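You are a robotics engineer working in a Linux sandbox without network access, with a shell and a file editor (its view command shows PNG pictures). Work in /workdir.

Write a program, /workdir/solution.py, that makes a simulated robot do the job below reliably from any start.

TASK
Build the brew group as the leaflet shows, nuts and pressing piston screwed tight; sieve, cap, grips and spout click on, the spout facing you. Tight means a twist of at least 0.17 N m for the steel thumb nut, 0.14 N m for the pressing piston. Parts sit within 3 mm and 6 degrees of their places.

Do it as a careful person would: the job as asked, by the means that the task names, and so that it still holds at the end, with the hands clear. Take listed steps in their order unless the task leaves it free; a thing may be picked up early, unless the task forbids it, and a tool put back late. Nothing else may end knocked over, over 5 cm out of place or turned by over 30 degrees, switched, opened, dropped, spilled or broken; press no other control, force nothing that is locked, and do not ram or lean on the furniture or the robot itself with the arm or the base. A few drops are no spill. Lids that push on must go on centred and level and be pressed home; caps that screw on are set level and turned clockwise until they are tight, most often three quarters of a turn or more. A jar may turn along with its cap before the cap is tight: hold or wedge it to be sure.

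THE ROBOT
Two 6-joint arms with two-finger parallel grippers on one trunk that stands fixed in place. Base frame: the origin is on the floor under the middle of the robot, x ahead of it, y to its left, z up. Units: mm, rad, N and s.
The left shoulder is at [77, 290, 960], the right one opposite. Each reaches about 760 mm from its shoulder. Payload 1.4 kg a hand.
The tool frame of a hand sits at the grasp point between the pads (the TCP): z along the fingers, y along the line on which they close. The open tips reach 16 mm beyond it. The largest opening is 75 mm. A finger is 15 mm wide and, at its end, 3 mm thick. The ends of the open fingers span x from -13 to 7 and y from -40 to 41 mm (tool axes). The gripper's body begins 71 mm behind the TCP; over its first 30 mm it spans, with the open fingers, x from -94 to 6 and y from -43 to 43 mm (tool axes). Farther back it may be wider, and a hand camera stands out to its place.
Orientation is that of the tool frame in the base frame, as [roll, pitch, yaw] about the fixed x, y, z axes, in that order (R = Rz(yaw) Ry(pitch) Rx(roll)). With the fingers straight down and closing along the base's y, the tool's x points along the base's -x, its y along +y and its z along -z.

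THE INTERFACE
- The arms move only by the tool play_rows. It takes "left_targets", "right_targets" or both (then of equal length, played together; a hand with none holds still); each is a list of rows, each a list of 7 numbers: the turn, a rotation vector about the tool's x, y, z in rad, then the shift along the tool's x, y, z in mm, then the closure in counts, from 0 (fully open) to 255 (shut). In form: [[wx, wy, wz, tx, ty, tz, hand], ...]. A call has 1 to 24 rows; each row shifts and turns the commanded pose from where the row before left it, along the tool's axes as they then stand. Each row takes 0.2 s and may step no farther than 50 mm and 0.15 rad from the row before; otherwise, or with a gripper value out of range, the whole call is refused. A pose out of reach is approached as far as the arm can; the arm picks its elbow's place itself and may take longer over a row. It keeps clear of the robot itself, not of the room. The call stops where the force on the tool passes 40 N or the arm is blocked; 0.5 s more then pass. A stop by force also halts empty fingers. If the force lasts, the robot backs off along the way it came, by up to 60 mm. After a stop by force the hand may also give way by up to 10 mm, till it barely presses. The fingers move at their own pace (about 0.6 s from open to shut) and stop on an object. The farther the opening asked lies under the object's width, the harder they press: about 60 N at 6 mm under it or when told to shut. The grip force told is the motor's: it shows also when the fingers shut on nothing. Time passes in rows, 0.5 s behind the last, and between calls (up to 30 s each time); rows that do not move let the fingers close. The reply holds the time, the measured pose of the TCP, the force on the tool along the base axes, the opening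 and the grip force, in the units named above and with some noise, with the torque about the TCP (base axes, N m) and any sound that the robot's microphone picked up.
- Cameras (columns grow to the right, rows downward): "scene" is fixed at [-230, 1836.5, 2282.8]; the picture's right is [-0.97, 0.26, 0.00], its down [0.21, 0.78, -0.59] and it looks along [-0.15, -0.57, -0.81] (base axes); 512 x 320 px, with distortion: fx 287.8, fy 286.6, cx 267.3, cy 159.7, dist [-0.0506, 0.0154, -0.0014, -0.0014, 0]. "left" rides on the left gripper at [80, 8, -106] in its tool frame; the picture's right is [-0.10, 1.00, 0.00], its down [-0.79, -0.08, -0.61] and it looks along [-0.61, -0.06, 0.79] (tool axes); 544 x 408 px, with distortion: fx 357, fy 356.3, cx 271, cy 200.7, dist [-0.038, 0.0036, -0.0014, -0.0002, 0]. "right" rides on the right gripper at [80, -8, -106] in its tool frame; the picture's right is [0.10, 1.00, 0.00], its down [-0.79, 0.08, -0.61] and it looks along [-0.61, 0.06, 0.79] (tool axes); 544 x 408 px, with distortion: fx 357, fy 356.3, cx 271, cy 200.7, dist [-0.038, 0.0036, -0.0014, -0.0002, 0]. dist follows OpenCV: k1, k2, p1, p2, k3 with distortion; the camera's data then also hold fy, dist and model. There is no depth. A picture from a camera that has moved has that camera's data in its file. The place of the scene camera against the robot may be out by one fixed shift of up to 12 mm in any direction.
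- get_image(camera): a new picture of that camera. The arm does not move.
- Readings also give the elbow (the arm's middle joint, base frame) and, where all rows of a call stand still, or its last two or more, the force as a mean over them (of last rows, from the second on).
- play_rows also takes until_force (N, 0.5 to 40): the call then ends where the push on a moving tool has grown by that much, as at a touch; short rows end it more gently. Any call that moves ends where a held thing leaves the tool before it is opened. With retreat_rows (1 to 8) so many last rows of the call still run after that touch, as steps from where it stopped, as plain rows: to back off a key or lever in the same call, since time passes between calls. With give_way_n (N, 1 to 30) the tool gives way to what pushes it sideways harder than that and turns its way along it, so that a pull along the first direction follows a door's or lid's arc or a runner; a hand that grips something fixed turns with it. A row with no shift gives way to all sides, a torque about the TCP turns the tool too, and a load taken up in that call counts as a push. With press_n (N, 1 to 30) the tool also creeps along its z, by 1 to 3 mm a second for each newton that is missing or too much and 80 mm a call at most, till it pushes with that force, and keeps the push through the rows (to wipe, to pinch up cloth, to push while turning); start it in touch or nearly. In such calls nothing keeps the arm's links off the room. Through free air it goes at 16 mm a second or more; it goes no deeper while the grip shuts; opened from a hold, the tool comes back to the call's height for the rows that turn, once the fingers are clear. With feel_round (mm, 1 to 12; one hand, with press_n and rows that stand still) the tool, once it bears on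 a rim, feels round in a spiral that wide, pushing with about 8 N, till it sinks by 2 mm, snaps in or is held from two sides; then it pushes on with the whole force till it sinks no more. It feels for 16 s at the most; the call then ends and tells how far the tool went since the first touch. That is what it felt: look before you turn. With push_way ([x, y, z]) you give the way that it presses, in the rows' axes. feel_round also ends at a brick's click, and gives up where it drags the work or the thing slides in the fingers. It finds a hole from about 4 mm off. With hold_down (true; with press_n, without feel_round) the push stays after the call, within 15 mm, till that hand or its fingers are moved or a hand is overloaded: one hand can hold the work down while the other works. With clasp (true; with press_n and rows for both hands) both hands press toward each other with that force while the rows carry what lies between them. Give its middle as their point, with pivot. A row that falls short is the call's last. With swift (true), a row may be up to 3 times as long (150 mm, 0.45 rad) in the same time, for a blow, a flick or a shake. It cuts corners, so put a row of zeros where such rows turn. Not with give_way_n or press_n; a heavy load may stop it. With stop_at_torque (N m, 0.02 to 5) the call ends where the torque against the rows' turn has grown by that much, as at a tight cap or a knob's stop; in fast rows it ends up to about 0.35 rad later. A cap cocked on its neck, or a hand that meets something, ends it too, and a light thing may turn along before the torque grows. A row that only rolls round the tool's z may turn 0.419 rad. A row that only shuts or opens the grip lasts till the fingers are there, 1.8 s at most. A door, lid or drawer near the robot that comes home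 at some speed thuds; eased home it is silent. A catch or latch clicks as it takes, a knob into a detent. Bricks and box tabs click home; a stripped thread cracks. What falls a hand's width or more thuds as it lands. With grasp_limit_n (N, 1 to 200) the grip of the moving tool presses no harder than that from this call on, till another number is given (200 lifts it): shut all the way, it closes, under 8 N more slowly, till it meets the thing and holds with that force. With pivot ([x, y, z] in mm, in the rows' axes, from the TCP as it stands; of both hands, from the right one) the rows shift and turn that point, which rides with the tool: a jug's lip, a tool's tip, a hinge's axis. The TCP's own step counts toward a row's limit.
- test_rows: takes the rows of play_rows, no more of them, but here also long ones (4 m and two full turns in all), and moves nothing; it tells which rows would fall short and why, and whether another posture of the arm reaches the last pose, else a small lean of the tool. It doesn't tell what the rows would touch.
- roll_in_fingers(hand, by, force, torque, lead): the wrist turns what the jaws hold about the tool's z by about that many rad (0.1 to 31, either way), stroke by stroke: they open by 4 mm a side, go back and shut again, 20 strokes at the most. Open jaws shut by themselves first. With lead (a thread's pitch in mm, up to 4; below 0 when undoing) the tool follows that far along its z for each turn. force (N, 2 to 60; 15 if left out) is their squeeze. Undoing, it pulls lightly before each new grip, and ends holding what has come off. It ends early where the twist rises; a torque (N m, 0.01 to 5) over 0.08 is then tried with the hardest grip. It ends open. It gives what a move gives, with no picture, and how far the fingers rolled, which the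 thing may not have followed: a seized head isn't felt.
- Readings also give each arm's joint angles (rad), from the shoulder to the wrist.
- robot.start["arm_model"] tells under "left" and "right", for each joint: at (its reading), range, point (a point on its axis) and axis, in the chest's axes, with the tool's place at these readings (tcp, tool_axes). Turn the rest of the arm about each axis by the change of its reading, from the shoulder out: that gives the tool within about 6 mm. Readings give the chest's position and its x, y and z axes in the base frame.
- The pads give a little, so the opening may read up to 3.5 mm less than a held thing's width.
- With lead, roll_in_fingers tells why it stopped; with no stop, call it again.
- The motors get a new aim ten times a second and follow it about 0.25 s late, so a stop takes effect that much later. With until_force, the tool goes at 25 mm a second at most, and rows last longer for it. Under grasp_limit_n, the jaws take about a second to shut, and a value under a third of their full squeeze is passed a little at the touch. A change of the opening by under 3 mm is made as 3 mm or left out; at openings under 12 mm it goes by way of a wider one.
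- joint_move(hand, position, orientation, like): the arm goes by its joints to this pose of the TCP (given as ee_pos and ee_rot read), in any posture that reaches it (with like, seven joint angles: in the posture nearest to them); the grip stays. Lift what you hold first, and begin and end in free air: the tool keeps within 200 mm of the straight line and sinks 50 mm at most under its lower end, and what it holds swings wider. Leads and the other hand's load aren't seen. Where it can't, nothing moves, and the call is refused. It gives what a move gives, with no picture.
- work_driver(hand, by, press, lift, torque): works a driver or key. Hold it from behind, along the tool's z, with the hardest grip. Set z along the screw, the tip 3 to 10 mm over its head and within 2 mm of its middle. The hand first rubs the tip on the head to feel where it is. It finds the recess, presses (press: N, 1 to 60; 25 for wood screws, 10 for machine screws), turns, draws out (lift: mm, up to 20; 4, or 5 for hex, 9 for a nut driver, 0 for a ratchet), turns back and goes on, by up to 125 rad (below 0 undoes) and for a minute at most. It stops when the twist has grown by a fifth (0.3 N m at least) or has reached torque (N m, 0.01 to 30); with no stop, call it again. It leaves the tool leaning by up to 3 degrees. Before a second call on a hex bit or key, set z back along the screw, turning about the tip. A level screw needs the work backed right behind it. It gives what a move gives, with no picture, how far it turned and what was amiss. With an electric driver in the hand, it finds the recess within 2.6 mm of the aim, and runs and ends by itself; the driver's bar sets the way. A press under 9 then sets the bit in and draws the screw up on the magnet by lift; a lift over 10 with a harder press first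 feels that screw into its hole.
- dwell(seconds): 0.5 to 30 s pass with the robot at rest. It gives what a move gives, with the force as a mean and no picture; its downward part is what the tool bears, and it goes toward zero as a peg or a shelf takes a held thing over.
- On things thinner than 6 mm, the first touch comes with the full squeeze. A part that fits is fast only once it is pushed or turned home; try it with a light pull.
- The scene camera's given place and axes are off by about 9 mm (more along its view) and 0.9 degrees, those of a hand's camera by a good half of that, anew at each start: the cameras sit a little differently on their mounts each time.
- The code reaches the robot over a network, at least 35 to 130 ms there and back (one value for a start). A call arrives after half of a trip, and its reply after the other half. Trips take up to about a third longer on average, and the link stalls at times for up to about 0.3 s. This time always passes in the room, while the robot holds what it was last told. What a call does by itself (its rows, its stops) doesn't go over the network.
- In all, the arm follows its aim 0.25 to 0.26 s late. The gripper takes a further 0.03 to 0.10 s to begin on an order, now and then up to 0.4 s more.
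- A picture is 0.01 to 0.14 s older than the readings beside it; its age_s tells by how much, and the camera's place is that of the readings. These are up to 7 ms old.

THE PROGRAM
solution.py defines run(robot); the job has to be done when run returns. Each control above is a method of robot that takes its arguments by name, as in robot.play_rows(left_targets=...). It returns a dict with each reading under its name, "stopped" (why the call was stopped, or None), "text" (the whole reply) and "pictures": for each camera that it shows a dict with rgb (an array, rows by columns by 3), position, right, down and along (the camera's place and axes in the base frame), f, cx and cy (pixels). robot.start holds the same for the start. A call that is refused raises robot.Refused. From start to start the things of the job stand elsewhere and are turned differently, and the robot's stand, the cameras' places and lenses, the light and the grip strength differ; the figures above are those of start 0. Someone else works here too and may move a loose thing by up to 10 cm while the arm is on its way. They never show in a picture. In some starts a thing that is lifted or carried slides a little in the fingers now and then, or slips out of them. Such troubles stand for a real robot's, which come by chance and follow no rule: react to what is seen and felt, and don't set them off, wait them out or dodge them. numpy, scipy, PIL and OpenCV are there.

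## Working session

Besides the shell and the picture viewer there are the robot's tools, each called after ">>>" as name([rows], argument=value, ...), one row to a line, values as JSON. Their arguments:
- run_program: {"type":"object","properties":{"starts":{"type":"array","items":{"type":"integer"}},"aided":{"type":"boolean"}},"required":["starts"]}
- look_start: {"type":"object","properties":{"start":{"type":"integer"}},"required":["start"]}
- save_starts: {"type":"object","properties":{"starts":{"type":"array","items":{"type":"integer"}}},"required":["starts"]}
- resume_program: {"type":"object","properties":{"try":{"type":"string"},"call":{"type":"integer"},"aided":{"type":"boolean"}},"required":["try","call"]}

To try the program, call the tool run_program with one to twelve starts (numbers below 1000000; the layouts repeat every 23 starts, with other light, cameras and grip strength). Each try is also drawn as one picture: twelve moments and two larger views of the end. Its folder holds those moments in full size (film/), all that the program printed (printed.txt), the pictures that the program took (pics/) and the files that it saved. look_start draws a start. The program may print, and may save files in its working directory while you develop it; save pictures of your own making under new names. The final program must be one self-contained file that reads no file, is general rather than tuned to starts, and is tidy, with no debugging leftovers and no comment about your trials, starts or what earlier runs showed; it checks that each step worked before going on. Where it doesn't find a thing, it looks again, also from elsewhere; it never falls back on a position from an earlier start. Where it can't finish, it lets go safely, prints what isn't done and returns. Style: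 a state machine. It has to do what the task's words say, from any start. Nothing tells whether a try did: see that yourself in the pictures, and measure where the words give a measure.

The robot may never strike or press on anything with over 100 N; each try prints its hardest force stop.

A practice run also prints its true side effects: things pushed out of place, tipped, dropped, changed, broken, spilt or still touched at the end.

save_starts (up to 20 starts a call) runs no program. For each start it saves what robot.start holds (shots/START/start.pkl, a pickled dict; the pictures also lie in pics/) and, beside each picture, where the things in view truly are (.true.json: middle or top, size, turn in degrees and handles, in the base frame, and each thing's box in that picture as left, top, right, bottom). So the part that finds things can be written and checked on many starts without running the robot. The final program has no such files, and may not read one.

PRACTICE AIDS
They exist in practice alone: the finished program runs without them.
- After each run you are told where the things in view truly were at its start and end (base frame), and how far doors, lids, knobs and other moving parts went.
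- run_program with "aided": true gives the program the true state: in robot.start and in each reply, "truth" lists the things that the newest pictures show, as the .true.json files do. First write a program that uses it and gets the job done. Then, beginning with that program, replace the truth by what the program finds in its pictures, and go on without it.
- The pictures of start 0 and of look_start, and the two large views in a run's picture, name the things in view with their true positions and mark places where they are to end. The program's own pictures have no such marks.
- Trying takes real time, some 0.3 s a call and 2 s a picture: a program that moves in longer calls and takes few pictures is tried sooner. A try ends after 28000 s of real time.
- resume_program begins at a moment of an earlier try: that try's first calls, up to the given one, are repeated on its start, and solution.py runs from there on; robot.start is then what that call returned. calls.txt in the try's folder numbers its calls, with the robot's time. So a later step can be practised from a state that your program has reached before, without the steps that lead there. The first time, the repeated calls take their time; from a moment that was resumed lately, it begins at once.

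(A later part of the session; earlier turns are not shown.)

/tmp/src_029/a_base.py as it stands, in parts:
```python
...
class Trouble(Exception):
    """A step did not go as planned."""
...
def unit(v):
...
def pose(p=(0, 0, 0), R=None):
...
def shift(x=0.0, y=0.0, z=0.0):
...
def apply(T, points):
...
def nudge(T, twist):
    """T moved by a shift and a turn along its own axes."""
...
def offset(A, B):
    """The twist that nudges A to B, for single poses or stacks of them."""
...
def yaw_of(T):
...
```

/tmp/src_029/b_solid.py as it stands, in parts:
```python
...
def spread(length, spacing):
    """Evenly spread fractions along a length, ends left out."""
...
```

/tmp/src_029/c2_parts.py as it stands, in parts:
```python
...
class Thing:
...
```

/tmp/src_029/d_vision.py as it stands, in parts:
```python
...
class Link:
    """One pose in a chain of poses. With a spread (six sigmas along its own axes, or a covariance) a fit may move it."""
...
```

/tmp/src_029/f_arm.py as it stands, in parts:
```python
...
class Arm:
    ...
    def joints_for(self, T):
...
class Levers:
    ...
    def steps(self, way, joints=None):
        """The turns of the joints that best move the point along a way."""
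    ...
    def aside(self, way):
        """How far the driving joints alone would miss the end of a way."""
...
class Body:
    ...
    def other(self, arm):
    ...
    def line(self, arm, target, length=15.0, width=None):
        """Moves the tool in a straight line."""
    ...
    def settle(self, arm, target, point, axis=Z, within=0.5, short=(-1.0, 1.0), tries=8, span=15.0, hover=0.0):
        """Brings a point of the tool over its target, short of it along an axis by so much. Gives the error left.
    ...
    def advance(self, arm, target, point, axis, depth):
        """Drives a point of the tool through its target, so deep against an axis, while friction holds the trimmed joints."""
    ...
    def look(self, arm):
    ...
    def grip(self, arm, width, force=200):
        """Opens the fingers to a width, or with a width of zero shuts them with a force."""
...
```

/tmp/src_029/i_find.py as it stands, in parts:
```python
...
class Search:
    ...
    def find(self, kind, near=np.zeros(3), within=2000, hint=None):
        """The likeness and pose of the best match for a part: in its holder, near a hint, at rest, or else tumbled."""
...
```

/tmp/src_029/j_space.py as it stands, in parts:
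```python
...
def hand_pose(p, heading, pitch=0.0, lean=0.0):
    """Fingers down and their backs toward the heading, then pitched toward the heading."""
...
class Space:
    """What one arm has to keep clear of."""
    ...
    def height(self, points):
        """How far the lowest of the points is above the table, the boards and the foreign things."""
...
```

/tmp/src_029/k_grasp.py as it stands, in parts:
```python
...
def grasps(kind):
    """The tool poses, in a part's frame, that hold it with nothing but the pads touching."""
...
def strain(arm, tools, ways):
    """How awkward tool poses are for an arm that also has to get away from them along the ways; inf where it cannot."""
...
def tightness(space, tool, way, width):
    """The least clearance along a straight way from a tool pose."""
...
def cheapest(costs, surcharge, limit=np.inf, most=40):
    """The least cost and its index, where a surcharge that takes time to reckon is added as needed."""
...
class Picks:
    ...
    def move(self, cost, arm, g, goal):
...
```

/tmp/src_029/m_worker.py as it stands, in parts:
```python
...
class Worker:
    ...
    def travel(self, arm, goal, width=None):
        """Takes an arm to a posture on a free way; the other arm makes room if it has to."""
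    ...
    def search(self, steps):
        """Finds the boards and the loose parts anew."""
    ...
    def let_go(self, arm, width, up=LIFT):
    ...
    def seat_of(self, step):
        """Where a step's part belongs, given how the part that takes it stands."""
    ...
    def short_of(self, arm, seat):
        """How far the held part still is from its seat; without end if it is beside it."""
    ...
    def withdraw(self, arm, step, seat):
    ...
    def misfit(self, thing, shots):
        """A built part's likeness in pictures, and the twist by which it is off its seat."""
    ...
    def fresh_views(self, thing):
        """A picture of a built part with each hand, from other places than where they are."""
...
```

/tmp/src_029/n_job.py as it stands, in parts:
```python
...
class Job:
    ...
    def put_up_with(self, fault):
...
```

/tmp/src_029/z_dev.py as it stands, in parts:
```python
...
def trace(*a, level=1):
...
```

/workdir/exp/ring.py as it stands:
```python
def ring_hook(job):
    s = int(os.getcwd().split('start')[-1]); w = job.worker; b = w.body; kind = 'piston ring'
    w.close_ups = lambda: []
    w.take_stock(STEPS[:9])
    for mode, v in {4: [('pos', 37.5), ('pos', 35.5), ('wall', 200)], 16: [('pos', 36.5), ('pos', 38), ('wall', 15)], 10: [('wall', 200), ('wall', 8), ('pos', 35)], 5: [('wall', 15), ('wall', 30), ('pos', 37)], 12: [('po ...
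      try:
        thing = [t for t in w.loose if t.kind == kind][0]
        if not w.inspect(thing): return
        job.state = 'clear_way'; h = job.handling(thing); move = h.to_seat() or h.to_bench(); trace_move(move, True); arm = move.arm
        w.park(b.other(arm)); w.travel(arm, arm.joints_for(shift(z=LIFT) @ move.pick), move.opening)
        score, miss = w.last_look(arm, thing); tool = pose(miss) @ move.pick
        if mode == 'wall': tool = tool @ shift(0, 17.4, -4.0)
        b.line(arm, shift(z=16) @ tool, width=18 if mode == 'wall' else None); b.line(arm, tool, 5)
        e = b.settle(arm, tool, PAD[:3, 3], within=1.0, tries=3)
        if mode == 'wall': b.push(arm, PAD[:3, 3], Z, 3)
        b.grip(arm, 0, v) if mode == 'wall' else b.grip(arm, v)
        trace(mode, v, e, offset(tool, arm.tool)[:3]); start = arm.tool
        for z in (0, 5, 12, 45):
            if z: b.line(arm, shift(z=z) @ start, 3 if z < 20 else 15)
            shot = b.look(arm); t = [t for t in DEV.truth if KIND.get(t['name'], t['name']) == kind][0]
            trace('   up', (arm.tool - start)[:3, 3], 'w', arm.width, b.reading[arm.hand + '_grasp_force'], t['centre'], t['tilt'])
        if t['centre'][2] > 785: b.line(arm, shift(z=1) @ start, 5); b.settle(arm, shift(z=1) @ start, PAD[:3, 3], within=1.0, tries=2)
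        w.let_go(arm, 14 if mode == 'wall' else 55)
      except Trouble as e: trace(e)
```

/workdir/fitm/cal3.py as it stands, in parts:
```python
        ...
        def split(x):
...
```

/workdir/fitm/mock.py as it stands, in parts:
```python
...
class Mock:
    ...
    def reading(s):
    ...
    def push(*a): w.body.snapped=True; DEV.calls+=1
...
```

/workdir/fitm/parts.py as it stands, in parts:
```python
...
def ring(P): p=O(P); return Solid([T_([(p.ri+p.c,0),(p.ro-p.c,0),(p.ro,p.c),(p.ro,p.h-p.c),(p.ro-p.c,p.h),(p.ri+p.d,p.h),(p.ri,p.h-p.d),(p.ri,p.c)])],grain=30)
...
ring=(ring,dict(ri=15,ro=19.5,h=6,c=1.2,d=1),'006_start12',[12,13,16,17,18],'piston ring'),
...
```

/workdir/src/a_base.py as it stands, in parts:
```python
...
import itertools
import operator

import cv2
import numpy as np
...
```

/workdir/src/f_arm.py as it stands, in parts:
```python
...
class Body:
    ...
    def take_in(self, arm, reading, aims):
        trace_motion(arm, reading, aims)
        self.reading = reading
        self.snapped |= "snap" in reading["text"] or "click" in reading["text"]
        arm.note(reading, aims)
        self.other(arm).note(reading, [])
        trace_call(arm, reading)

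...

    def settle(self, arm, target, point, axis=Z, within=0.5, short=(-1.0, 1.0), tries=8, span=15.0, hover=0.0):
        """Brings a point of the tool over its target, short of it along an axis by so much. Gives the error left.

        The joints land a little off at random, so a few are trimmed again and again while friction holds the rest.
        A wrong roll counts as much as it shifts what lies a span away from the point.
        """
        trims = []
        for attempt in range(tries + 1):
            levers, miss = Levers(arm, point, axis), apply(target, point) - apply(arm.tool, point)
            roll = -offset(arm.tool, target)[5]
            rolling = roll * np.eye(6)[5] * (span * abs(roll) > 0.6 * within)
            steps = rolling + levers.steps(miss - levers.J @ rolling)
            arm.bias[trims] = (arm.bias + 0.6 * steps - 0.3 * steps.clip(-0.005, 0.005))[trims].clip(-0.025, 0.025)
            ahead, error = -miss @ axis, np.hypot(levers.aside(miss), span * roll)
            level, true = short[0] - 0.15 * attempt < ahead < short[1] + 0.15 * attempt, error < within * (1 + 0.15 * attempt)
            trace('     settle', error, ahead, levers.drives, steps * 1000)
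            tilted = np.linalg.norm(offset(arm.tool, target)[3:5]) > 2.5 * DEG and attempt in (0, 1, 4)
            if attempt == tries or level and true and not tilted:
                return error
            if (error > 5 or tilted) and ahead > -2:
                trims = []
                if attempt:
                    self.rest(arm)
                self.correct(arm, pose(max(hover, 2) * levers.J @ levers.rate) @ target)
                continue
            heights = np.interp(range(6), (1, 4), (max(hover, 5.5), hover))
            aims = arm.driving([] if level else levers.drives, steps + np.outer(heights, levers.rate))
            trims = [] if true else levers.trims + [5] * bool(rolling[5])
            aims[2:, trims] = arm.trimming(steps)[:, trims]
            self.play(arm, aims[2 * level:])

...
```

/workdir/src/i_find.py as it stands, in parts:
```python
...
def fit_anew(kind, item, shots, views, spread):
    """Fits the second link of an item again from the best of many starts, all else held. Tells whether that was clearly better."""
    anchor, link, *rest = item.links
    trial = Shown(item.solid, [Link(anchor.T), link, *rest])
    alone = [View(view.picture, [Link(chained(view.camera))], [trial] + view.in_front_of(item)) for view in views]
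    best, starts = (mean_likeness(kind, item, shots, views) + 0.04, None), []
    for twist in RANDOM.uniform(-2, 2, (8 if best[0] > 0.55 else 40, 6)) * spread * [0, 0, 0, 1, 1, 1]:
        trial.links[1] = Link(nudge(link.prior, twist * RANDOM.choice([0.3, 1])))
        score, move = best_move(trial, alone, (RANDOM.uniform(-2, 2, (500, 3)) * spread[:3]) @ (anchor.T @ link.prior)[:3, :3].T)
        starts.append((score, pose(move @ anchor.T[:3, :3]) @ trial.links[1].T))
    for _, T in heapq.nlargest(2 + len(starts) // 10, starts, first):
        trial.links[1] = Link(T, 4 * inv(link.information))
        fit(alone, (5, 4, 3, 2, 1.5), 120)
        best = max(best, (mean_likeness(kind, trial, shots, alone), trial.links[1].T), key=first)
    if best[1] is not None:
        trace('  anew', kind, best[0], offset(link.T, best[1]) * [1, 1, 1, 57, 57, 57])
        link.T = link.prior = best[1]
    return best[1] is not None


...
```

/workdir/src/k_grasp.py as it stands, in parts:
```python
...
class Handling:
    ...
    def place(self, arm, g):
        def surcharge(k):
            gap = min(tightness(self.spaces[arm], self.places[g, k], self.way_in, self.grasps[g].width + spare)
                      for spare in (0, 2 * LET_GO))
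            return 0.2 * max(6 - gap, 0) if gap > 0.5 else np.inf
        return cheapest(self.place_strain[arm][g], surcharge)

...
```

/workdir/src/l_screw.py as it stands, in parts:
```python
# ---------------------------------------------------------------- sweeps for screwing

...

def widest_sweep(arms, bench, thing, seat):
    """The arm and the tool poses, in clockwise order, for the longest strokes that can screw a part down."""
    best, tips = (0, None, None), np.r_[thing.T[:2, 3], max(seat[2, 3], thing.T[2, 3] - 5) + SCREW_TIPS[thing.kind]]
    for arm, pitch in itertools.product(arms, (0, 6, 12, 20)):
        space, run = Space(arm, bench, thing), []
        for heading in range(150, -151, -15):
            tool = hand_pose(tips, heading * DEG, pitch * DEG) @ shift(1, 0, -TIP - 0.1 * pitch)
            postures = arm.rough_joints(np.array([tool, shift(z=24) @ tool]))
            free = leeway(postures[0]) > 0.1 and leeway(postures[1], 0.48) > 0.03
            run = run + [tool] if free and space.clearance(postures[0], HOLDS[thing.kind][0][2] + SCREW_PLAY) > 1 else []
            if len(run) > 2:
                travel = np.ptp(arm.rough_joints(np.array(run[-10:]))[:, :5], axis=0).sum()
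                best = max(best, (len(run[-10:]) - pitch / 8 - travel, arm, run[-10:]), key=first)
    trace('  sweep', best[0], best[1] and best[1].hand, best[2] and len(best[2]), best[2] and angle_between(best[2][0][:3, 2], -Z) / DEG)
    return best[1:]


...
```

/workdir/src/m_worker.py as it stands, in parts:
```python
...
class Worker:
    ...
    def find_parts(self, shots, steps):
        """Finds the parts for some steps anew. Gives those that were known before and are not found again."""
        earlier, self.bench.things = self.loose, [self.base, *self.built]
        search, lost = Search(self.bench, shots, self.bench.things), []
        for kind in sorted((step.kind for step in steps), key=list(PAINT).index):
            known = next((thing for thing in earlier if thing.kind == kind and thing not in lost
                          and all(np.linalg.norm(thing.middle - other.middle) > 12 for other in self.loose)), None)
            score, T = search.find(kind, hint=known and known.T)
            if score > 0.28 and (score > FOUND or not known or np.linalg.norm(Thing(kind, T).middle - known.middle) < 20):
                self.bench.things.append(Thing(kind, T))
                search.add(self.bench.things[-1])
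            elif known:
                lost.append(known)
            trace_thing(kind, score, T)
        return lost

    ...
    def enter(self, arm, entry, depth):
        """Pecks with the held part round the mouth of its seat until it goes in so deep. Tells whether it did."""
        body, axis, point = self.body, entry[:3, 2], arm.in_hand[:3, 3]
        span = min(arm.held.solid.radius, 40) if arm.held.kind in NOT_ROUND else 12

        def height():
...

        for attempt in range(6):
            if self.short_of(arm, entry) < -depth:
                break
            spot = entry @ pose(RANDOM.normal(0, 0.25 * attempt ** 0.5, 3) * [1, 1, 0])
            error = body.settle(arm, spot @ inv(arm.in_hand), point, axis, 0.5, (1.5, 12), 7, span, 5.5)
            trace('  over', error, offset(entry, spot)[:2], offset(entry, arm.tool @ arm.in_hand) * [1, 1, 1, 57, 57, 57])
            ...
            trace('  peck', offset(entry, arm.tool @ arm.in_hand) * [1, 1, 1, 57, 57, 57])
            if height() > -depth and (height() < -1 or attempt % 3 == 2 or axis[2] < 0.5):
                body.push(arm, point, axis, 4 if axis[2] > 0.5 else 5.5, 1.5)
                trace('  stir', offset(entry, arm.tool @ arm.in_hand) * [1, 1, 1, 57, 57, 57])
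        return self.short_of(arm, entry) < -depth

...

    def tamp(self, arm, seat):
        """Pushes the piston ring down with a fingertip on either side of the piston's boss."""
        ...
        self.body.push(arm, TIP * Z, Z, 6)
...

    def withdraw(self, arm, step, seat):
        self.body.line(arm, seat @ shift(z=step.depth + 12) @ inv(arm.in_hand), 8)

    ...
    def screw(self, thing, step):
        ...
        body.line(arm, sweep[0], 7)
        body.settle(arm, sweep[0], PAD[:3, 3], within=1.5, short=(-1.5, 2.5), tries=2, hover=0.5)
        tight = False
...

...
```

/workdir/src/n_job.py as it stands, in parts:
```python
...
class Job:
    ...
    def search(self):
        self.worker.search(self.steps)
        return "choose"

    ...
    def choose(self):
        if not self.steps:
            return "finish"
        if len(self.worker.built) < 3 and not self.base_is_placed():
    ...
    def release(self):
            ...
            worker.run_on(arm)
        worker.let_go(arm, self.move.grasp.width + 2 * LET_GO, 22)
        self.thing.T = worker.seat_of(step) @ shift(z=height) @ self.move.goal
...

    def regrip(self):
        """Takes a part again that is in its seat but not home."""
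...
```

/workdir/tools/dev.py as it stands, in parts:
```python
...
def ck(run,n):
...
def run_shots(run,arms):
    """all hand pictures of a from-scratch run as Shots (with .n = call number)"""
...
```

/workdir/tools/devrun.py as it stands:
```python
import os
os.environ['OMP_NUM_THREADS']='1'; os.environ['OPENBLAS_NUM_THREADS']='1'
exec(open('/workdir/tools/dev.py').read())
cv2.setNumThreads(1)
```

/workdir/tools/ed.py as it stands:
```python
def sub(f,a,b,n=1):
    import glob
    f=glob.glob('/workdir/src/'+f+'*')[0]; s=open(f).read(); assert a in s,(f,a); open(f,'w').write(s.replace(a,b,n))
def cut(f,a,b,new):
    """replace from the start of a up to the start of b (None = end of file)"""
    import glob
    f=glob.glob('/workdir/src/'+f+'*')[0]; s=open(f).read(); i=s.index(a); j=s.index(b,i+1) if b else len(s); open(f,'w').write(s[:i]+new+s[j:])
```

```bash
cd /workdir; cat > /tmp/e2.py <<'EOF'
exec(open('/workdir/tools/ed.py').read())
# settle: back to one hover rule
sub('f_','''tries=8, span=15.0, hover=0.0):''','''tries=8, span=15.0):''')
sub('f_','''            ahead, error = -miss @ axis, np.hypot(levers.aside(miss), span * roll)
''','''            ahead, error, hover = -miss @ axis, np.hypot(levers.aside(miss), span * roll), min(np.mean(short), 5.5)
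''')
sub('f_','''(1, 4), (max(hover, 5.5), hover))''','''(1, 4), (5.5, hover))''')
sub('m_','''7, span, 5.5)''','''7, span)''')
sub('m_''',''', tries=2, hover=0.5)''',''', tries=2)''')
sub('f_','''        self.snapped |= "snap" in reading["text"] or "click" in reading["text"]
''','''        for sound in re.findall(r"\\b(snap|click|pop)\\b", reading["text"]):
            self.snapped = sound != "pop"
''')
sub('a_','import operator\n','import operator\nimport re\n')
# finding
cut('m_','''        for kind in sorted((step.kind for step in steps)''','''                self.bench.things.append(Thing(kind, T))''','''        queue = [(kind, False) for kind in sorted((step.kind for step in steps), key=list(PAINT).index)]
        for kind, deferred in queue:
            known = next((thing for thing in earlier if thing.kind == kind and thing not in lost
                          and all(np.linalg.norm(thing.middle - other.middle) > 12 for other in self.loose)), None)
            score, T = search.find(kind, hint=known and known.T)
            stayed = known and score > 0.28 and np.linalg.norm(Thing(kind, T).middle - known.middle) < 20
            if not (stayed or deferred) and 0.28 < score < 0.5:  # it may be another part, so those are found first
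                queue.append((kind, True))
            elif stayed or score > (FOUND if known else 0.28):
''')
sub('i_','''    for twist in RANDOM.uniform(-2, 2, (8 if best[0] > 0.55 else 40, 6)) * spread * [0, 0, 0, 1, 1, 1]:
        trial.links[1] = Link(nudge(link.prior, twist * RANDOM.choice([0.3, 1])))
''','''    turns = [RANDOM.choice([0.3, 1]) * RANDOM.uniform(-2, 2, 3) * spread[3:] for _ in range(8 if best[0] > 0.55 else 40)]
    swivels = [angle * DEG * Z for angle in range(0, 360, 6) if kind == "spout" and not rest]
    for vector in turns + swivels:
        trial.links[1] = Link(link.prior @ pose(R=rot(vector)))
''')
# planning
cut('k_','''            gap = min(tightness(self.spaces[arm], self.places[g, k], self.way_in''','''        return cheapest(self.place_strain''','''            for raised in (0, 3):
                tool, width = shift(z=raised) @ self.places[g, k], self.grasps[g].width
                gap = min(tightness(self.spaces[arm], tool, self.way_in, width + spare) for spare in (0, 2 * LET_GO))
                if gap > 0.5:
                    return 0.2 * max(6 - gap, 0) + raised
            return np.inf
''')
sub('l_screw','''# ---------------------------------------------------------------- sweeps for screwing''','''# ---------------------------------------------------------------- working on parts that are in place''')
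sub('l_screw','''def widest_sweep(''','''def handiest(arms, bench, thing, choices, width, costs):
    """Of several rows of tool poses at a built part, the one that an arm takes most easily and with most room; and that arm."""
    best = np.inf, None, None
    for arm in arms:
        space = Space(arm, bench, thing)
        for tools, cost in zip(choices, costs + strain(arm, choices, [24 * Z]).max(1)):
            if cost < best[0] and (gap := min(tightness(space, tool, 24 * Z, width) for tool in tools)) > 3:
                best = min(best, (cost + 0.3 * max(8 - gap, 0), tools, arm), key=first)
    if best[2] is None:
        raise Trouble("no hand gets at the " + thing.kind)
    return best[1:]


def widest_sweep(''')
cut('m_','''    def tamp(self''','''    def withdraw(self''','''    def unhand(self, arm, thing, width):
        """Lets go of a built part, with the fingers as wide as there is room for."""
        space, widths = self.space(arm, thing), width + 2 * np.array([9, 6, LET_GO])
        arm.held = None
        self.let_go(arm, next((w for w in widths if tightness(space, arm.tool, 22 * Z, w) > 3), widths[-1]), 22)

    def tamp(self, ring):
        """Pushes the high side of a piston ring that hangs askew down to the top of the piston, with the fingers shut."""
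        body, outward = self.body, -unit(ring.T[2, 2] * ring.T[:3, 2] * [1, 1, 0])
        spot = apply(self.seat_of(self.built[ring]), 19 * Z) + 15 * outward
        choices = np.array([[hand_pose(spot, heading * DEG, pitch * DEG) @ shift(z=-TIP)]
                            for heading in range(-180, 180, 15) for pitch in (-10, 0, 10, 20)])
        (tool,), arm = handiest(self.arms, self.bench, ring, choices, 0, 0.5 * abs(choices[:, 0, :3, 1] @ outward))
        self.travel(arm, arm.joints_for(shift(z=24) @ tool), 0)
        body.line(arm, shift(z=4) @ tool, 7)
        error = body.settle(arm, shift(z=-3) @ tool, TIP * Z, Z, 1.0, (3.5, 14), 4)
        body.advance(arm, shift(z=-3) @ tool, TIP * Z, Z, 10)
        trace('  tamp', arm.hand, error, outward, tool[:3, 0], tool[:3, 2], apply(arm.tool, TIP * Z) - spot)
        self.let_go(arm, 0, 30)

    def swivel(self, spout, angle):
        """Turns the spout, and the plunger with it, by an angle."""
        body, spot = self.body, apply(spout.T, 8 * Z)
        choices = np.array([[hand_pose(spot, yaw_of(spout.T) + heading * DEG + turned, pitch * DEG) @ shift(z=-TIP) for turned in (0, angle)]
                            for heading in (65, 90, 115, -90) for pitch in (-10, 0, 10, 20, 30)])
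        (start, end), arm = handiest(self.arms, self.bench, spout, choices, 34, 0)
        self.travel(arm, arm.joints_for(shift(z=24) @ start), 34)
        body.line(arm, start, 7)
        body.settle(arm, start, PAD[:3, 3], within=1.0, tries=4)
        body.grip(arm, 0, 12)
        body.line(arm, end @ inv(start) @ arm.tool, 5)
        body.settle(arm, end, PAD[:3, 3], within=0.8, short=(-3, 3), tries=3, span=30)
        trace('  swivel', arm.hand, arm.width, offset(end, arm.tool) * [1, 1, 1, 57, 57, 57])
        self.let_go(arm, 34, 24)

''')
cut('m_','''        for attempt in range(6):
            if self.short_of(arm, entry)''','''            if self.short_of(arm, entry)''','''        stir = 1.5
        for attempt in range(5):
''')
cut('m_','''            if height() > -depth and (''','''        return self.short_of(arm, entry) < -depth''','''            if height() > -depth:
                landed = apply(arm.tool, point)
                body.push(arm, point, axis, 4 if axis[2] > 0.5 else 5.5, stir)
                trace('  stir', offset(entry, arm.tool @ arm.in_hand) * [1, 1, 1, 57, 57, 57], stir)
                stir *= np.interp(np.linalg.norm(apply(arm.tool, point) - landed), (0.5, 4), (1.25, 0.75))
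''')
# job
cut('n_','''        worker.let_go(arm, self.move.grasp.width + 2 * LET_GO, 22)''','''    def regrip''','''        worker.unhand(arm, self.thing, self.move.grasp.width)
        self.thing.T = worker.seat_of(step) @ shift(z=height) @ self.move.goal
        return "check"

    def check(self):
        """Looks at the part just placed; from elsewhere too, if it does not seem to sit right."""
        worker, step, thing = self.worker, self.steps[0], self.thing
        due = thing.T
        for elsewhere in (thing.kind == "piston ring", True):
            thing.T = due
            shots = worker.fresh_views(thing) if elsewhere else [worker.body.look(arm) for arm in worker.arms]
            score, twist = worker.misfit(thing, shots)
            low = twist[2] < 2.2 + (step.proud if step.torque else 0)
            tilt = np.linalg.norm(twist[3:5 if thing.kind == "spout" else 6])
            if score > 0.25 and low and np.linalg.norm(twist[:2]) < 2.5 and tilt < 5 * DEG:
                if step.press and not worker.body.snapped:
                    return "regrip" if self.visits["regrip"] < 3 else self.put_up_with("has not clicked")
                return "screw" if step.torque else "face" if thing.kind == "spout" else "done"
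            if thing.kind == "piston ring" and score > 0.35 and tilt > 9 * DEG:
                break
        if score > 0.3:
            remedy = "tamp" if thing.kind == "piston ring" else "regrip"
            return remedy if self.visits[remedy] < 4 else self.put_up_with("does not sit right")
        del worker.built[thing]
        return "search"

    def tamp(self):
        self.worker.tamp(self.thing)
        self.thing.T = self.worker.seat_of(self.steps[0])
        return "check"

    def face(self):
        """The spout swivels at a touch: sees that it faces the robot, once it is on and again at the end."""
        worker = self.worker
        spout = next(thing for thing in worker.built if thing.kind == "spout")
        score, twist = worker.misfit(spout, worker.fresh_views(spout))
        if score < FOUND or abs(twist[5]) > 3 * DEG:
            if self.visits["face"] < 6:
                if score > FOUND:
                    worker.swivel(spout, -twist[5].clip(-1, 1))
                return "face"
            self.faults += ["The spout is not seen to face the robot."] * (not self.steps)
        return "done" if self.steps else "finish"

''')
sub('n_','''        if not self.steps:
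            return "finish"''','''        if not self.steps:
            return "face"''')
sub('n_','''        self.worker.search(self.steps)
        return "choose"''','''        if self.visits["search"] > 5:
            return "finish"
        self.worker.search(self.steps)
        return "choose"''')
EOF
python3 /tmp/e2.py; sed -i 's/    def push(\*a).*/    def push(*a): w.body.snapped=True; DEV.calls+=1\n    mf=w.misfit; seen=collections.Counter()\n    def misfit(th,shots):\n        seen[th.kind]+=1\n        if th.kind=="piston ring" and seen[th.kind]<4: th.T=th.T@turn(rot(Z*seen[th.kind]*1.6)@Y,.3); m.obj=1.5\n        if th.kind=="spout" and seen[th.kind]>1: th.T=w.seat_of(w.built[th])@turn(Z,{2:.33,3:-.9,5:2.5}.get(seen[th.kind],0)); m.obj=16\n        return mf(th,shots)\n    w.misfit=misfit/' fitm/mock.py; timeout 550 python3 fitm/mock.py 029_start34 > /tmp/mock.txt 2>&1; tail -4 /tmp/mock.txt | cut -c1-160; grep "tamp\|swivel\|face\|Trouble\|plan" /tmp/mock.txt | cut -c1-150
```

```text
 698 == face  cpu 68 pics 129 t 1013
 702   misfit spout 0.6 [0.0, 0.0, 0.0, 0.0, 0.0, 0.0] 
 702 == finish  cpu 68 pics 131 t 1021
The brew group is built.
  78   plan seat 1.4 left pick20 put20 w30+20 [0. 0. 0.]
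 102   plan bench 3.0 left pick6 put6 w14+20 [454. 574. 747.]
 116   plan seat 1.6 left pick42 put48 w14+20 [0. 0. 0.]
 150   plan seat 2.3 left pick0 put0 w6+20 [0. 0. 0.]
 173 == tamp piston ring cpu 41 pics 30 t 271
 179   tamp left 0.64 [0.85, 0.53, -0.0] [-0.98, 0.0, 0.17] [-0.17, 0.0, -0.98] [-4.3, 3.1, -13.7]
 186 == tamp piston ring cpu 42 pics 32 t 292
 191   tamp right 0.5 [0.06, -1.0, -0.0] [0.71, -0.71, -0.0] [-0.0, 0.0, -1.0] [-2.3, -3.1, -13.8]
 199 == tamp piston ring cpu 42 pics 34 t 312
 205   tamp left 0.43 [1.0, 0.09, -0.0] [-0.98, 0.0, 0.17] [-0.17, 0.0, -0.98] [-4.0, 2.6, -12.9]
 212   plan seat 1.2 left pick10 put10 w38+20 [0. 0. 0.]
 235   plan seat 0.2 left pick0 put0 w52+20 [0. 0. 0.]
 255   plan seat 0.7 left pick10 put10 w13+20 [0. 0. 0.]
 274   plan seat 0.6 left pick0 put0 w13+20 [0. 0. 0.]
 295   plan seat 1.8 left pick30 put30 w6+20 [0. 0. 0.]
 315   plan seat 1.7 left pick30 put30 w6+20 [0. 0. 0.]
 341   plan bench 8.2 right pick46 put40 w62+13 [560.  48. 749.]
 357   plan seat 0.4 left pick20 put20 w58+18 [0. 0. 0.]
 378   plan seat 2.1 right pick30 put30 w25+20 [0. 0. 0.]
 434   plan seat 2.0 right pick30 put30 w25+20 [0. 0. 0.]
 489   plan seat 0.7 right pick20 put20 w28+20 [0. 0. 0.]
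 547   plan seat 0.7 left pick0 put0 w12+20 [0. 0. 0.]
 569   plan seat 1.3 right pick20 put20 w24+20 [0. 0. 0.]
 592   plan seat 2.2 right pick20 put20 w40+20 [0. 0. 0.]
 609 == face spout cpu 64 pics 109 t 881
 620   swivel left 14.5 [0.46, -0.04, 0.12, 0.07, 0.65, -0.05]
 622 == face spout cpu 64 pics 111 t 901
 632   swivel left 14.5 [0.21, -0.13, -0.36, -0.06, 0.16, 0.1]
 634 == face spout cpu 65 pics 113 t 919
 642   plan seat 2.6 right pick30 put30 w30+20 [0. 0. 0.]
 665   plan seat 0.7 left pick0 put0 w30+20 [0. 0. 0.]
 687 == face  cpu 67 pics 127 t 998
 696   swivel left 14.5 [-0.01, -0.61, -0.87, -0.01, -0.11, -0.02]
 698 == face  cpu 68 pics 129 t 1013
```

```bash
cd /workdir; grep -A14 "^def run_shots" tools/dev.py | cut -c1-260; cat /tmp/f.py | head -12 | cut -c1-260
```

```text
def run_shots(run,arms):
    """all hand pictures of a from-scratch run as Shots (with .n = call number)"""
    calls=[int(l.split()[0]) for l in open(f'/workdir/runs/{run}/calls.txt') if 'get_image' in l]
    files=[f for f in sorted(glob.glob(f'/workdir/runs/{run}/pics/*_[lr]*.png'),key=lambda f:int(f.split('/')[-1].split('_')[0])) if '/000_' not in f]
    st=pickle.load(open('/workdir/shots/0/start.pkl','rb')); A={h:Arm(h,st) for h in HANDS}; L=motion(run); k=0; shots=[]
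    for n,f in zip(calls[-len(files):],files):
        while k<len(L) and L[k][0]<n:
            _,h,q0,a0,aims,q1=L[k][:6]; a=A[h]; a.q=q0; s=SIDE[h]
            a.note({h+'_joint angles':[-s*q1[0],q1[1],0,q1[2],q1[3],s*q1[4]+np.pi/2,s*q1[5]],h+'_ee_pos':forward(h,q1)[:3,3],h+'_gripper_width':L[k][10] if len(L[k])>10 else 14},list(aims)); k+=1
        h=f.split('_')[-1][:-4]; d=json.load(open(f[:-3]+'json')); d['rgb']=cv2.imread(f)[...,::-1]
        s=Shot(Picture(d),A[h]); s.q,s.slack,s.aim=A[h].q,A[h].slack,A[h].aim; s.arm=arms[HANDS.index(h)]; s.n=n; s.locate(); shots.append(s)
    return shots
def offline_worker(run):
    """a Worker whose survey() gives the recorded survey pictures of a run"""
    class R: start=pickle.load(open('/workdir/shots/0/start.pkl','rb'))
exec(open('/workdir/tools/events.py').read())
VERBOSE=0
for run in sys.argv[1:]:
  o=[]
  for n,j,th,S,c,tilt in find_events(run):
    w=j.worker; t0=time.time(); sc,T=Search(w.bench,S,[t for t in w.bench.things if t is not th]).find(th.kind,th.middle,60)
    e=99 if T is None else np.linalg.norm(Thing(th.kind,T).middle-c)
    o.append(f'{n} {th.kind[-4:]} {sc:.2f}'+(f' e{e:.1f} L{0 if T is None else lean_of(th.kind,T)/DEG:.0f}/{tilt}' if sc<.45 or e>4 else ''))
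  print(run[9:],'; '.join(o),flush=True)
```

```bash
cd /workdir; cat > /tmp/a.py <<'EOF'
exec(open('/workdir/tools/devrun.py').read())
import re
true_in=lambda *a:''; trace_views=lambda *a:None
for s in (32,36,39,42):
    run=f'029_start{s}'; L=open(f'runs/{run}/out.txt').read()
    for n in map(int,re.findall(r'(\d+) == check spout',L)):
        j=ck(run,n); w=j.worker
        _S=Shot
        S=[x for x in run_shots(run,w.arms,(n+1,n+2))]
        t0=time.time(); print(s,n,end=' '); w.misfit(j.thing,S); print(round(time.time()-t0,1))
EOF
python3 - <<'EOF'
s=open('/workdir/tools/dev.py').read()
s=s.replace("def run_shots(run,arms):","def run_shots(run,arms,only=None):").replace("        h=f.split('_')[-1][:-4]; d=json","        if only and n not in only: continue\n        h=f.split('_')[-1][:-4]; d=json",1)
open('/workdir/tools/dev.py','w').write(s)
EOF
python3 /tmp/a.py; grep -h "misfit\|anew" runs/029_start{32,36,39,42}/out.txt | grep -v "ring\|spout" | sed 's/ z \[.*//' | awk '{ok=1} /anew/{print; next} {for(i=1;i<=NF;i++) if($i ~ /^0\.[0-9]+$/){ if($i<0.42) print; break}}' | cut -c1-150
```

```text
32 991    0   misfit spout 0.72 [-0.3, 0.4, 1.4, 4.8, -0.6, 1.0] 
1.6
32 1003    0   anew spout 0.74 [0.1, 0.8, -0.0, 4.0, 0.4, -19.5]
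   0   misfit spout 0.74 [-0.6, 0.2, -0.4, -0.1, 1.8, -19.0] 
1.9
36 1028    0   misfit spout 0.67 [0.4, -0.1, -0.2, 0.0, -1.6, 0.6] 
1.4
39 1015    0   misfit spout 0.7 [-0.3, -0.1, -0.5, -0.9, 1.2, 0.0] 
1.5
42 1133    0   misfit spout 0.56 [0.04, -0.19, -0.53, -0.51, -0.67, 0.47] 
1.5
 161   anew ejector piston 0.55 [-0.3, -0.1, 0.3, 0.4, 4.0, 0.2]
 184   anew ejector piston 0.57 [-0.3, 1.3, -0.2, 2.0, 0.5, -1.7]
 834   anew thumb nut 0.52 [3.5, 0.2, -1.8, 1.8, -13.0, -2.8]
 604   anew head plate 0.29 [0.7, -0.1, 1.3, -0.9, 2.4, -0.4]
 607   anew head plate 0.47 [-0.04, 0.58, -0.03, 0.12, -0.66, -0.22]
 807   anew thumb nut 0.59 [1.9, -0.3, -3.5, -1.0, -8.9, 0.7]
 939   anew thumb nut 0.51 [2.8, -0.0, -2.3, -0.0, -11.4, -3.0]
1257   anew grip 0.6 [0.8, -0.9, -1.5, -2.5, 2.2, -2.7]
```

```bash
cd /workdir; grep -h "tighten\|run on\|sweep\|misfit thumb\|misfit press" runs/029_start{32,42}/out.txt | sed 's/ z \[.*//' | cut -c1-170 | head -60; grep -h "shut" runs/029_start*/out.txt | awk '{d=$3-$4; if (d>0.3||d<-2.2||$5>2.2) print}' | cut -c1-120
```

```text
 625   run on 10 lag [-4.3, -21.6, 8.3, 14.8, -9.7, -8.8] off [-0.14, -0.04, 0.98, -0.03, 0.0, 0.14]
 629   misfit thumb nut 0.59 [0.0, 0.6, 7.0, 0.5, -0.1, -0.0] mine [-40.0, 0.6, 141.6] true [-40.0, 0.0, 142.0] tilt 0
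 629   sweep 9.4 left 10 0.0
 658   tighten -25.9 [-0.5, 1.1, 1.2, -2.2, -0.8, -21.6] [-0.03, -0.32, 0.02] 23.5
 659   tighten -21.2 [-0.2, 0.2, 0.3, -0.9, -1.9, -26.3] [-0.03, -0.27, 0.01] 23.5
 662   misfit thumb nut 0.5 [-0.7, 1.1, 4.9, 0.5, 0.1, 0.0] mine [-40.7, 1.0, 139.5] true [-40.0, 0.0, 138.0] tilt 0
 662   sweep 9.4 left 10 0.0
 690   tighten -9.0 [-0.9, 1.2, 0.9, 0.2, -1.1, -38.5] [0.02, -0.21, 0.19] 23.8
 693   misfit thumb nut 0.48 [-1.5, 0.7, 2.7, 0.4, 0.0, 0.2] mine [-41.5, 0.6, 137.3] true [-40.0, 0.0, 135.0] tilt 0
 693   sweep 9.4 left 10 0.0
 700   tighten -8.9 [-1.1, 0.4, 1.6, -0.7, -1.2, -38.6] [0.05, -0.27, 0.19] 23.8
 703   misfit thumb nut 0.46 [-1.5, 0.3, 2.5, -0.1, 0.2, 0.2] mine [-41.5, 0.4, 137.1] true [-40.0, 0.0, 135.0] tilt 0
 744   run on 10 lag [-3.7, -16.3, 3.6, 6.2, 18.8, -28.0] off [-2.3, -0.2, 1.2, -0.4, -0.6, -0.9]
 748   misfit thumb nut 0.54 [-0.1, 0.8, 7.4, 0.7, -0.7, 0.0] mine [39.9, 0.7, 142.1] true [40.0, 0.0, 142.0] tilt 0
 748   sweep 9.4 right 10 0.0
 778   tighten -26.0 [0.0, 1.0, -0.1, -1.1, -1.0, -21.5] [0.23, -0.1, 0.07] 23.5
 779   tighten -20.9 [-1.4, 0.1, -0.2, -2.3, -0.7, -26.5] [0.29, -0.14, 0.05] 23.5
 782   misfit thumb nut 0.56 [0.1, -0.3, 5.9, 1.1, 0.0, 0.0] mine [40.1, -0.4, 140.6] true [40.0, 0.0, 138.0] tilt 0
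 782   sweep 9.4 right 10 0.0
 807   tighten -23.0 [0.4, 0.5, 0.6, -0.7, -0.9, -24.5] [0.3, -0.11, 0.01] 23.5
 808   tighten -24.0 [-1.9, 0.1, -0.4, -0.4, -1.0, -23.5] [0.22, -0.12, 0.06] 23.5
 814   tighten -9.0 [-0.7, -0.0, 1.1, -1.9, -0.8, -38.5] [0.3, -0.01, 0.21] 23.8
 817   misfit thumb nut 0.54 [0.1, -0.2, 2.5, 1.0, 0.2, -0.1] mine [40.1, -0.4, 137.1] true [40.0, 0.0, 135.0] tilt 0
 845   run on 8 lag [-5.5, -20.8, 9.9, 15.4, -7.5, -13.0] off [-0.09, -0.09, 0.71, -0.02, -0.15, -0.16]
 849   misfit pressing piston 0.63 [-0.2, 0.1, 2.8, 0.4, 0.2, 0.1] mine [-0.7, -0.2, 138.1] true [-1.0, 0.0, 138.0] tilt 0
 849   sweep 9.3 right 10 0.0
 873   tighten -7.0 [-1.9, 0.3, 2.2, 0.0, -0.7, -37.5] [0.0, -0.05, 0.25] 26.7
 876   misfit pressing piston 0.62 [-0.58, 0.26, -0.13, 0.49, 0.94, 0.06] mine [-0.7, -0.2, 135.1] true [-1.0, 0.0, 135.0] tilt 0
 782   run on 10 lag [3.8, -24.7, 17.8, 7.5, -6.5, -12.0] off [0.04, 0.08, -0.12, 0.03, -0.17, -0.16]
 786   misfit thumb nut 0.55 [0.3, 0.2, 7.3, -0.0, -0.5, -0.0] mine [-39.7, 0.2, 141.9] true [-40.0, 0.7, 142.0] tilt 0
 786   sweep 9.4 left 10 0.0
 815   tighten -26.1 [-0.6, 1.3, -1.2, -0.6, 3.2, -21.4] [0.02, -0.28, 0.03] 23.7
 816   tighten -25.1 [-1.8, -0.1, -0.1, -2.1, 1.4, -22.4] [-0.01, -0.34, 0.01] 23.7
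 819   misfit thumb nut 0.48 [0.4, 0.5, 4.8, -0.6, -1.6, 0.1] mine [-39.8, 0.6, 139.4] true [-40.0, -0.3, 138.0] tilt 0
 819   sweep 9.4 left 10 0.0
 847   tighten -7.1 [-1.9, 1.8, -1.6, 0.5, 1.6, -40.4] [0.1, -0.32, 0.22] 23.7
 850   misfit thumb nut 0.43 [-1.1, 0.4, 2.6, 0.2, -0.6, 0.4] mine [-41.2, 0.4, 137.3] true [-40.0, -0.3, 135.0] tilt 0
 850   sweep 9.4 left 10 0.0
 858   tighten -9.1 [-0.2, 1.7, -1.9, 2.3, 1.6, -38.4] [0.03, -0.3, 0.23] 22.4
 861   misfit thumb nut 0.47 [-0.6, 0.3, 2.0, 1.6, -1.0, -0.5] mine [-40.7, 0.1, 136.7] true [-40.0, -0.3, 135.0] tilt 0
 898   run on 10 lag [-10.5, -19.0, 9.7, 2.9, -1.8, -21.7] off [0.0, 1.2, 0.9, -0.5, -0.7, -1.0]
 902   misfit thumb nut 0.46 [0.2, 0.5, 7.7, 1.1, -0.7, -0.0] mine [40.1, 0.3, 142.4] true [40.0, 0.3, 142.0] tilt 0
 902   sweep 9.4 right 10 0.0
 923   tighten -25.1 [-0.8, 0.2, 2.2, -2.6, -2.2, -22.3] [0.38, -0.07, 0.06] 23.7
 924   tighten -21.0 [-1.5, 0.7, -0.2, -0.6, -3.0, -26.4] [0.39, -0.12, 0.07] 23.7
 935   tighten -27.9 [-2.4, 0.2, 1.5, -2.7, 0.5, -19.5] [0.36, -0.09, 0.06] 23.7
 936   tighten -24.0 [-1.4, 0.5, 0.3, -1.9, -2.5, -23.4] [0.29, -0.12, 0.07] 23.7
 939   misfit thumb nut 0.5 [0.2, 0.1, 5.1, 2.1, 0.9, -0.3] mine [40.3, -0.2, 139.7] true [40.0, 0.3, 138.0] tilt 0
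 939   sweep 9.4 right 10 0.0
 967   tighten -4.8 [0.1, 0.9, 0.9, -0.1, -3.8, -42.6] [0.23, -0.02, 0.24] 23.7
 970   misfit thumb nut 0.51 [0.1, -0.4, 2.5, 2.2, 1.1, -0.2] mine [40.3, -0.7, 137.2] true [40.0, 0.3, 135.0] tilt 0
 970   sweep 9.4 right 10 0.0
 978   tighten -4.9 [-0.7, 1.4, 0.6, -2.6, -2.2, -42.5] [0.25, -0.06, 0.27] 23.8
 981   misfit thumb nut 0.49 [0.5, 0.0, 2.0, 3.0, 0.2, -0.3] mine [40.5, -0.3, 136.6] true [40.0, -0.7, 135.0] tilt 0
1016   run on 8 lag [-3.5, -29.4, 22.6, 2.5, -18.2, -15.1] off [0.92, 0.05, 0.6, 0.08, 0.64, -0.23]
1020   misfit pressing piston 0.61 [-0.1, -0.1, 2.9, 0.2, 0.2, 0.1] mine [-0.3, -0.1, 137.8] true [-1.0, 0.0, 138.0] tilt 0
1020   sweep 9.2 right 10 0.0
1041   tighten -7.1 [-1.1, -0.1, 3.4, 0.5, -0.8, -37.3] [0.02, -0.01, 0.22] 26.7
1044   misfit pressing piston 0.58 [-0.23, 0.18, 0.17, 0.89, 0.43, 0.08] mine [-0.3, -0.2, 135.1] true [-1.0, 0.0, 135.0] tilt 0
 588   shut 55.1 57.5 0.42 [0.34, 0.66, 0.49, 0.13, 0.1, -0.07]
1102   shut 29.3 30 2.3 [-1.8, 0.7, 1.2, -0.1, -0.2, 0.1]
 118   shut 13.8 30 2.8 [5.2, -1.5, 4.1, -0.1, 0.1, -0.0]
 472   shut 36.9 37.8 4.4 [-3.7, 1.6, 1.6, 0.2, -0.3, -0.3]
 521   shut 37.0 37.8 2.5 [1.8, -2.0, 1.1, 0.2, 0.7, 0.0]
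 203   shut 0.0 13.9 0.73 [-7.3, 9.9, 11.6, -1.4, -0.9, -0.4]
 653   shut 56.6 60.4 1.5 [-0.5, -1.4, 0.6, -0.1, 0.1, 0.3]
 156   shut 19.5 13.9 1.3 [-1.4, 0.6, 0.7, -0.2, -0.2, 0.0]
 159   shut 19.2 13.9 1.3 [0.6, 1.3, 0.9, -0.3, 0.3, 0.1]
 598   shut 56.3 60.4 0.99 [0.3, 0.3, 1.4, 0.6, 0.1, -0.5]
 748   shut 22.2 24.6 0.44 [-0.2, 1.0, -3.0, 0.5, -1.0, -0.3]
 559   shut 5.1 5.8 2.7 [0.8, -2.5, 2.0, 0.1, 0.2, 0.4]
 723   shut 55.0 57.5 1.8 [2.9, 2.3, 2.4, -0.2, 0.4, -0.1]
```

```bash
cd /workdir; for s in 32 42 36; do grep -h -B3 "tighten -[0-9]\.\|tighten -1[01]" runs/029_start$s/out.txt | grep -v "^--\|settle" | sed 's/off \[[^]]*\]//; s/\(stopped in row.\{90\}\).*/\1/' | cut -c1-200; done | head -64; sed -n 1,32p src/e_kinematics.py
```

```text
 681   stroke True  22.6 [-0.07, -0.14, 0.06]
 684   stroke True  22.9 [-0.09, -0.09, 0.09]
 687   stroke True  23.2 [-0.02, -0.05, 0.24]
 690   tighten -9.0 [-0.9, 1.2, 0.9, 0.2, -1.1, -38.5] [0.02, -0.21, 0.19] 23.8
 693   sweep 9.4 left 10 0.0
 697   stroke True  22.9 [-0.08, -0.03, 0.25]
 700   tighten -8.9 [-1.1, 0.4, 1.6, -0.7, -1.2, -38.6] [0.05, -0.27, 0.19] 23.8
 808   tighten -24.0 [-1.9, 0.1, -0.4, -0.4, -1.0, -23.5] [0.22, -0.12, 0.06] 23.5
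 810    ! right 1737.6 stopped in row 12 (right hand): the held thing left the tool; the commanded pose is now the measured one
 811   stroke False  0.6 [0.02, -0.04, -0.04]
 814   tighten -9.0 [-0.7, -0.0, 1.1, -1.9, -0.8, -38.5] [0.3, -0.01, 0.21] 23.8
 866   stroke True  27.3 [0.11, -0.11, 0.04]
 869    ! right 1858.7 stopped in row 8 (right hand): the torque grew by the amount asked; the commanded pose is now the measur
 870   stroke False  27.0 [-0.1, -0.06, 0.19]
 873   tighten -7.0 [-1.9, 0.3, 2.2, 0.0, -0.7, -37.5] [0.0, -0.05, 0.25] 26.7
 838   stroke True  22.7 [-0.05, -0.12, 0.04]
 841   stroke True  22.7 [-0.03, -0.11, 0.06]
 844   stroke True  22.9 [0.0, -0.04, 0.18]
 847   tighten -7.1 [-1.9, 1.8, -1.6, 0.5, 1.6, -40.4] [0.1, -0.32, 0.22] 23.7
 854    ! left 1875.7 stopped in row 10 (left hand): the held thing left the tool; the commanded pose is now the measured one 
 855   stroke False  0.0 [0.0, -0.03, 0.03]
 858   tighten -9.1 [-0.2, 1.7, -1.9, 2.3, 1.6, -38.4] [0.03, -0.3, 0.23] 22.4
 958   stroke True  22.7 [0.13, -0.1, 0.04]
 961   stroke True  22.7 [0.1, -0.12, 0.09]
 964   stroke True  23.4 [0.08, -0.06, 0.09]
 967   tighten -4.8 [0.1, 0.9, 0.9, -0.1, -3.8, -42.6] [0.23, -0.02, 0.24] 23.7
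 974    ! right 2180.9 stopped in row 12 (right hand): the torque grew by the amount asked; the commanded pose is now the measu
 975   stroke False  22.7 [-0.08, -0.06, 0.09]
 978   tighten -4.9 [-0.7, 1.4, 0.6, -2.6, -2.2, -42.5] [0.25, -0.06, 0.27] 23.8
1032   stroke True  27.4 [0.12, -0.04, 0.06]
1035   stroke True  27.4 [0.07, -0.09, 0.04]
1038   stroke True  27.4 [0.01, -0.1, 0.19]
1041   tighten -7.1 [-1.1, -0.1, 3.4, 0.5, -0.8, -37.3] [0.02, -0.01, 0.22] 26.7
 763   stroke True  22.7 [-0.07, -0.13, 0.0]
 766   stroke True  22.7 [-0.04, -0.09, 0.1]
 769   stroke True  24.2 [0.01, 0.08, 0.19]
 772   tighten -10.1 [-0.7, 1.2, -1.7, 0.9, 2.8, -37.3] [0.09, -0.27, 0.22] 23.3
 856   stroke True  22.7 [0.1, -0.09, 0.1]
 859    ! right 1963.5 stopped in row 11 (right hand): the held thing left the tool; the commanded pose is now the measured one
 860   stroke False  0.0 [0.03, 0.03, -0.02]
 863   tighten -7.0 [-0.6, 1.5, -0.5, -0.3, -1.7, -40.5] [0.1, -0.01, 0.23] 23.8
 911   stroke True  27.4 [0.0, -0.12, 0.04]
 914   stroke True  26.8 [-0.07, -0.09, 0.04]
 917   stroke True  27.2 [0.0, -0.03, 0.23]
 920   tighten -7.0 [-1.1, 2.4, -3.4, 2.4, 2.5, -37.4] [-0.04, -0.16, 0.24] 26.6
# ---------------------------------------------------------------- the arm's kinematics
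# Joints: yaw, shoulder, elbow, wrist pitch, wrist lean and roll, counted alike for both arms.

SHOULDERS = {hand: np.array([60.0, 300.0 * SIDE[hand], 960.0]) for hand in HANDS}
AXES = (2, 1, 1, 1, 0, 2)
LIMBS = np.array([[0, 0, 0], [20, 0, 0], [0, 0, 264], [-60, 0, 245], [0, 0, -74], [0, 0, 0]], float)
WRIST_TO_TOOL = pose([-44, 0, -166.3], np.diag([-1.0, 1, -1]))
PITCH_ZERO = np.array([0, 0, 0, np.pi, 0, 0])
JOINT_RANGE = np.array([[-2.4, -1.2, 0.42, -1.535, -1.535, -2.059], [2.4, 2.05, 3.0, 1.535, 1.535, 2.059]])


def about(axis, angles):
    """Rotation matrices about a coordinate axis."""
    i, j = (axis + 1) % 3, (axis + 2) % 3
    R = np.zeros(np.shape(angles) + (3, 3))
    R[..., axis, axis] = 1
    R[..., i, i] = R[..., j, j] = np.cos(angles)
    R[..., j, i] = np.sin(angles)
    R[..., i, j] = -R[..., j, i]
    return R


def joint_frames(hand, q):
    """The tool's pose, and each joint's place and axis, for one set of joint angles or a stack of them."""
    q = np.asarray(q) - PITCH_ZERO
    R, p, places, axes = np.broadcast_to(np.eye(3), q.shape[:-1] + (3, 3)), SHOULDERS[hand], [], []
    for k, axis in enumerate(AXES):
        p = p + R @ LIMBS[k]
        R = R @ about(axis, q[..., k])
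        places.append(p)
        axes.append(R[..., axis])
    T = np.zeros(q.shape[:-1] + (4, 4))
```

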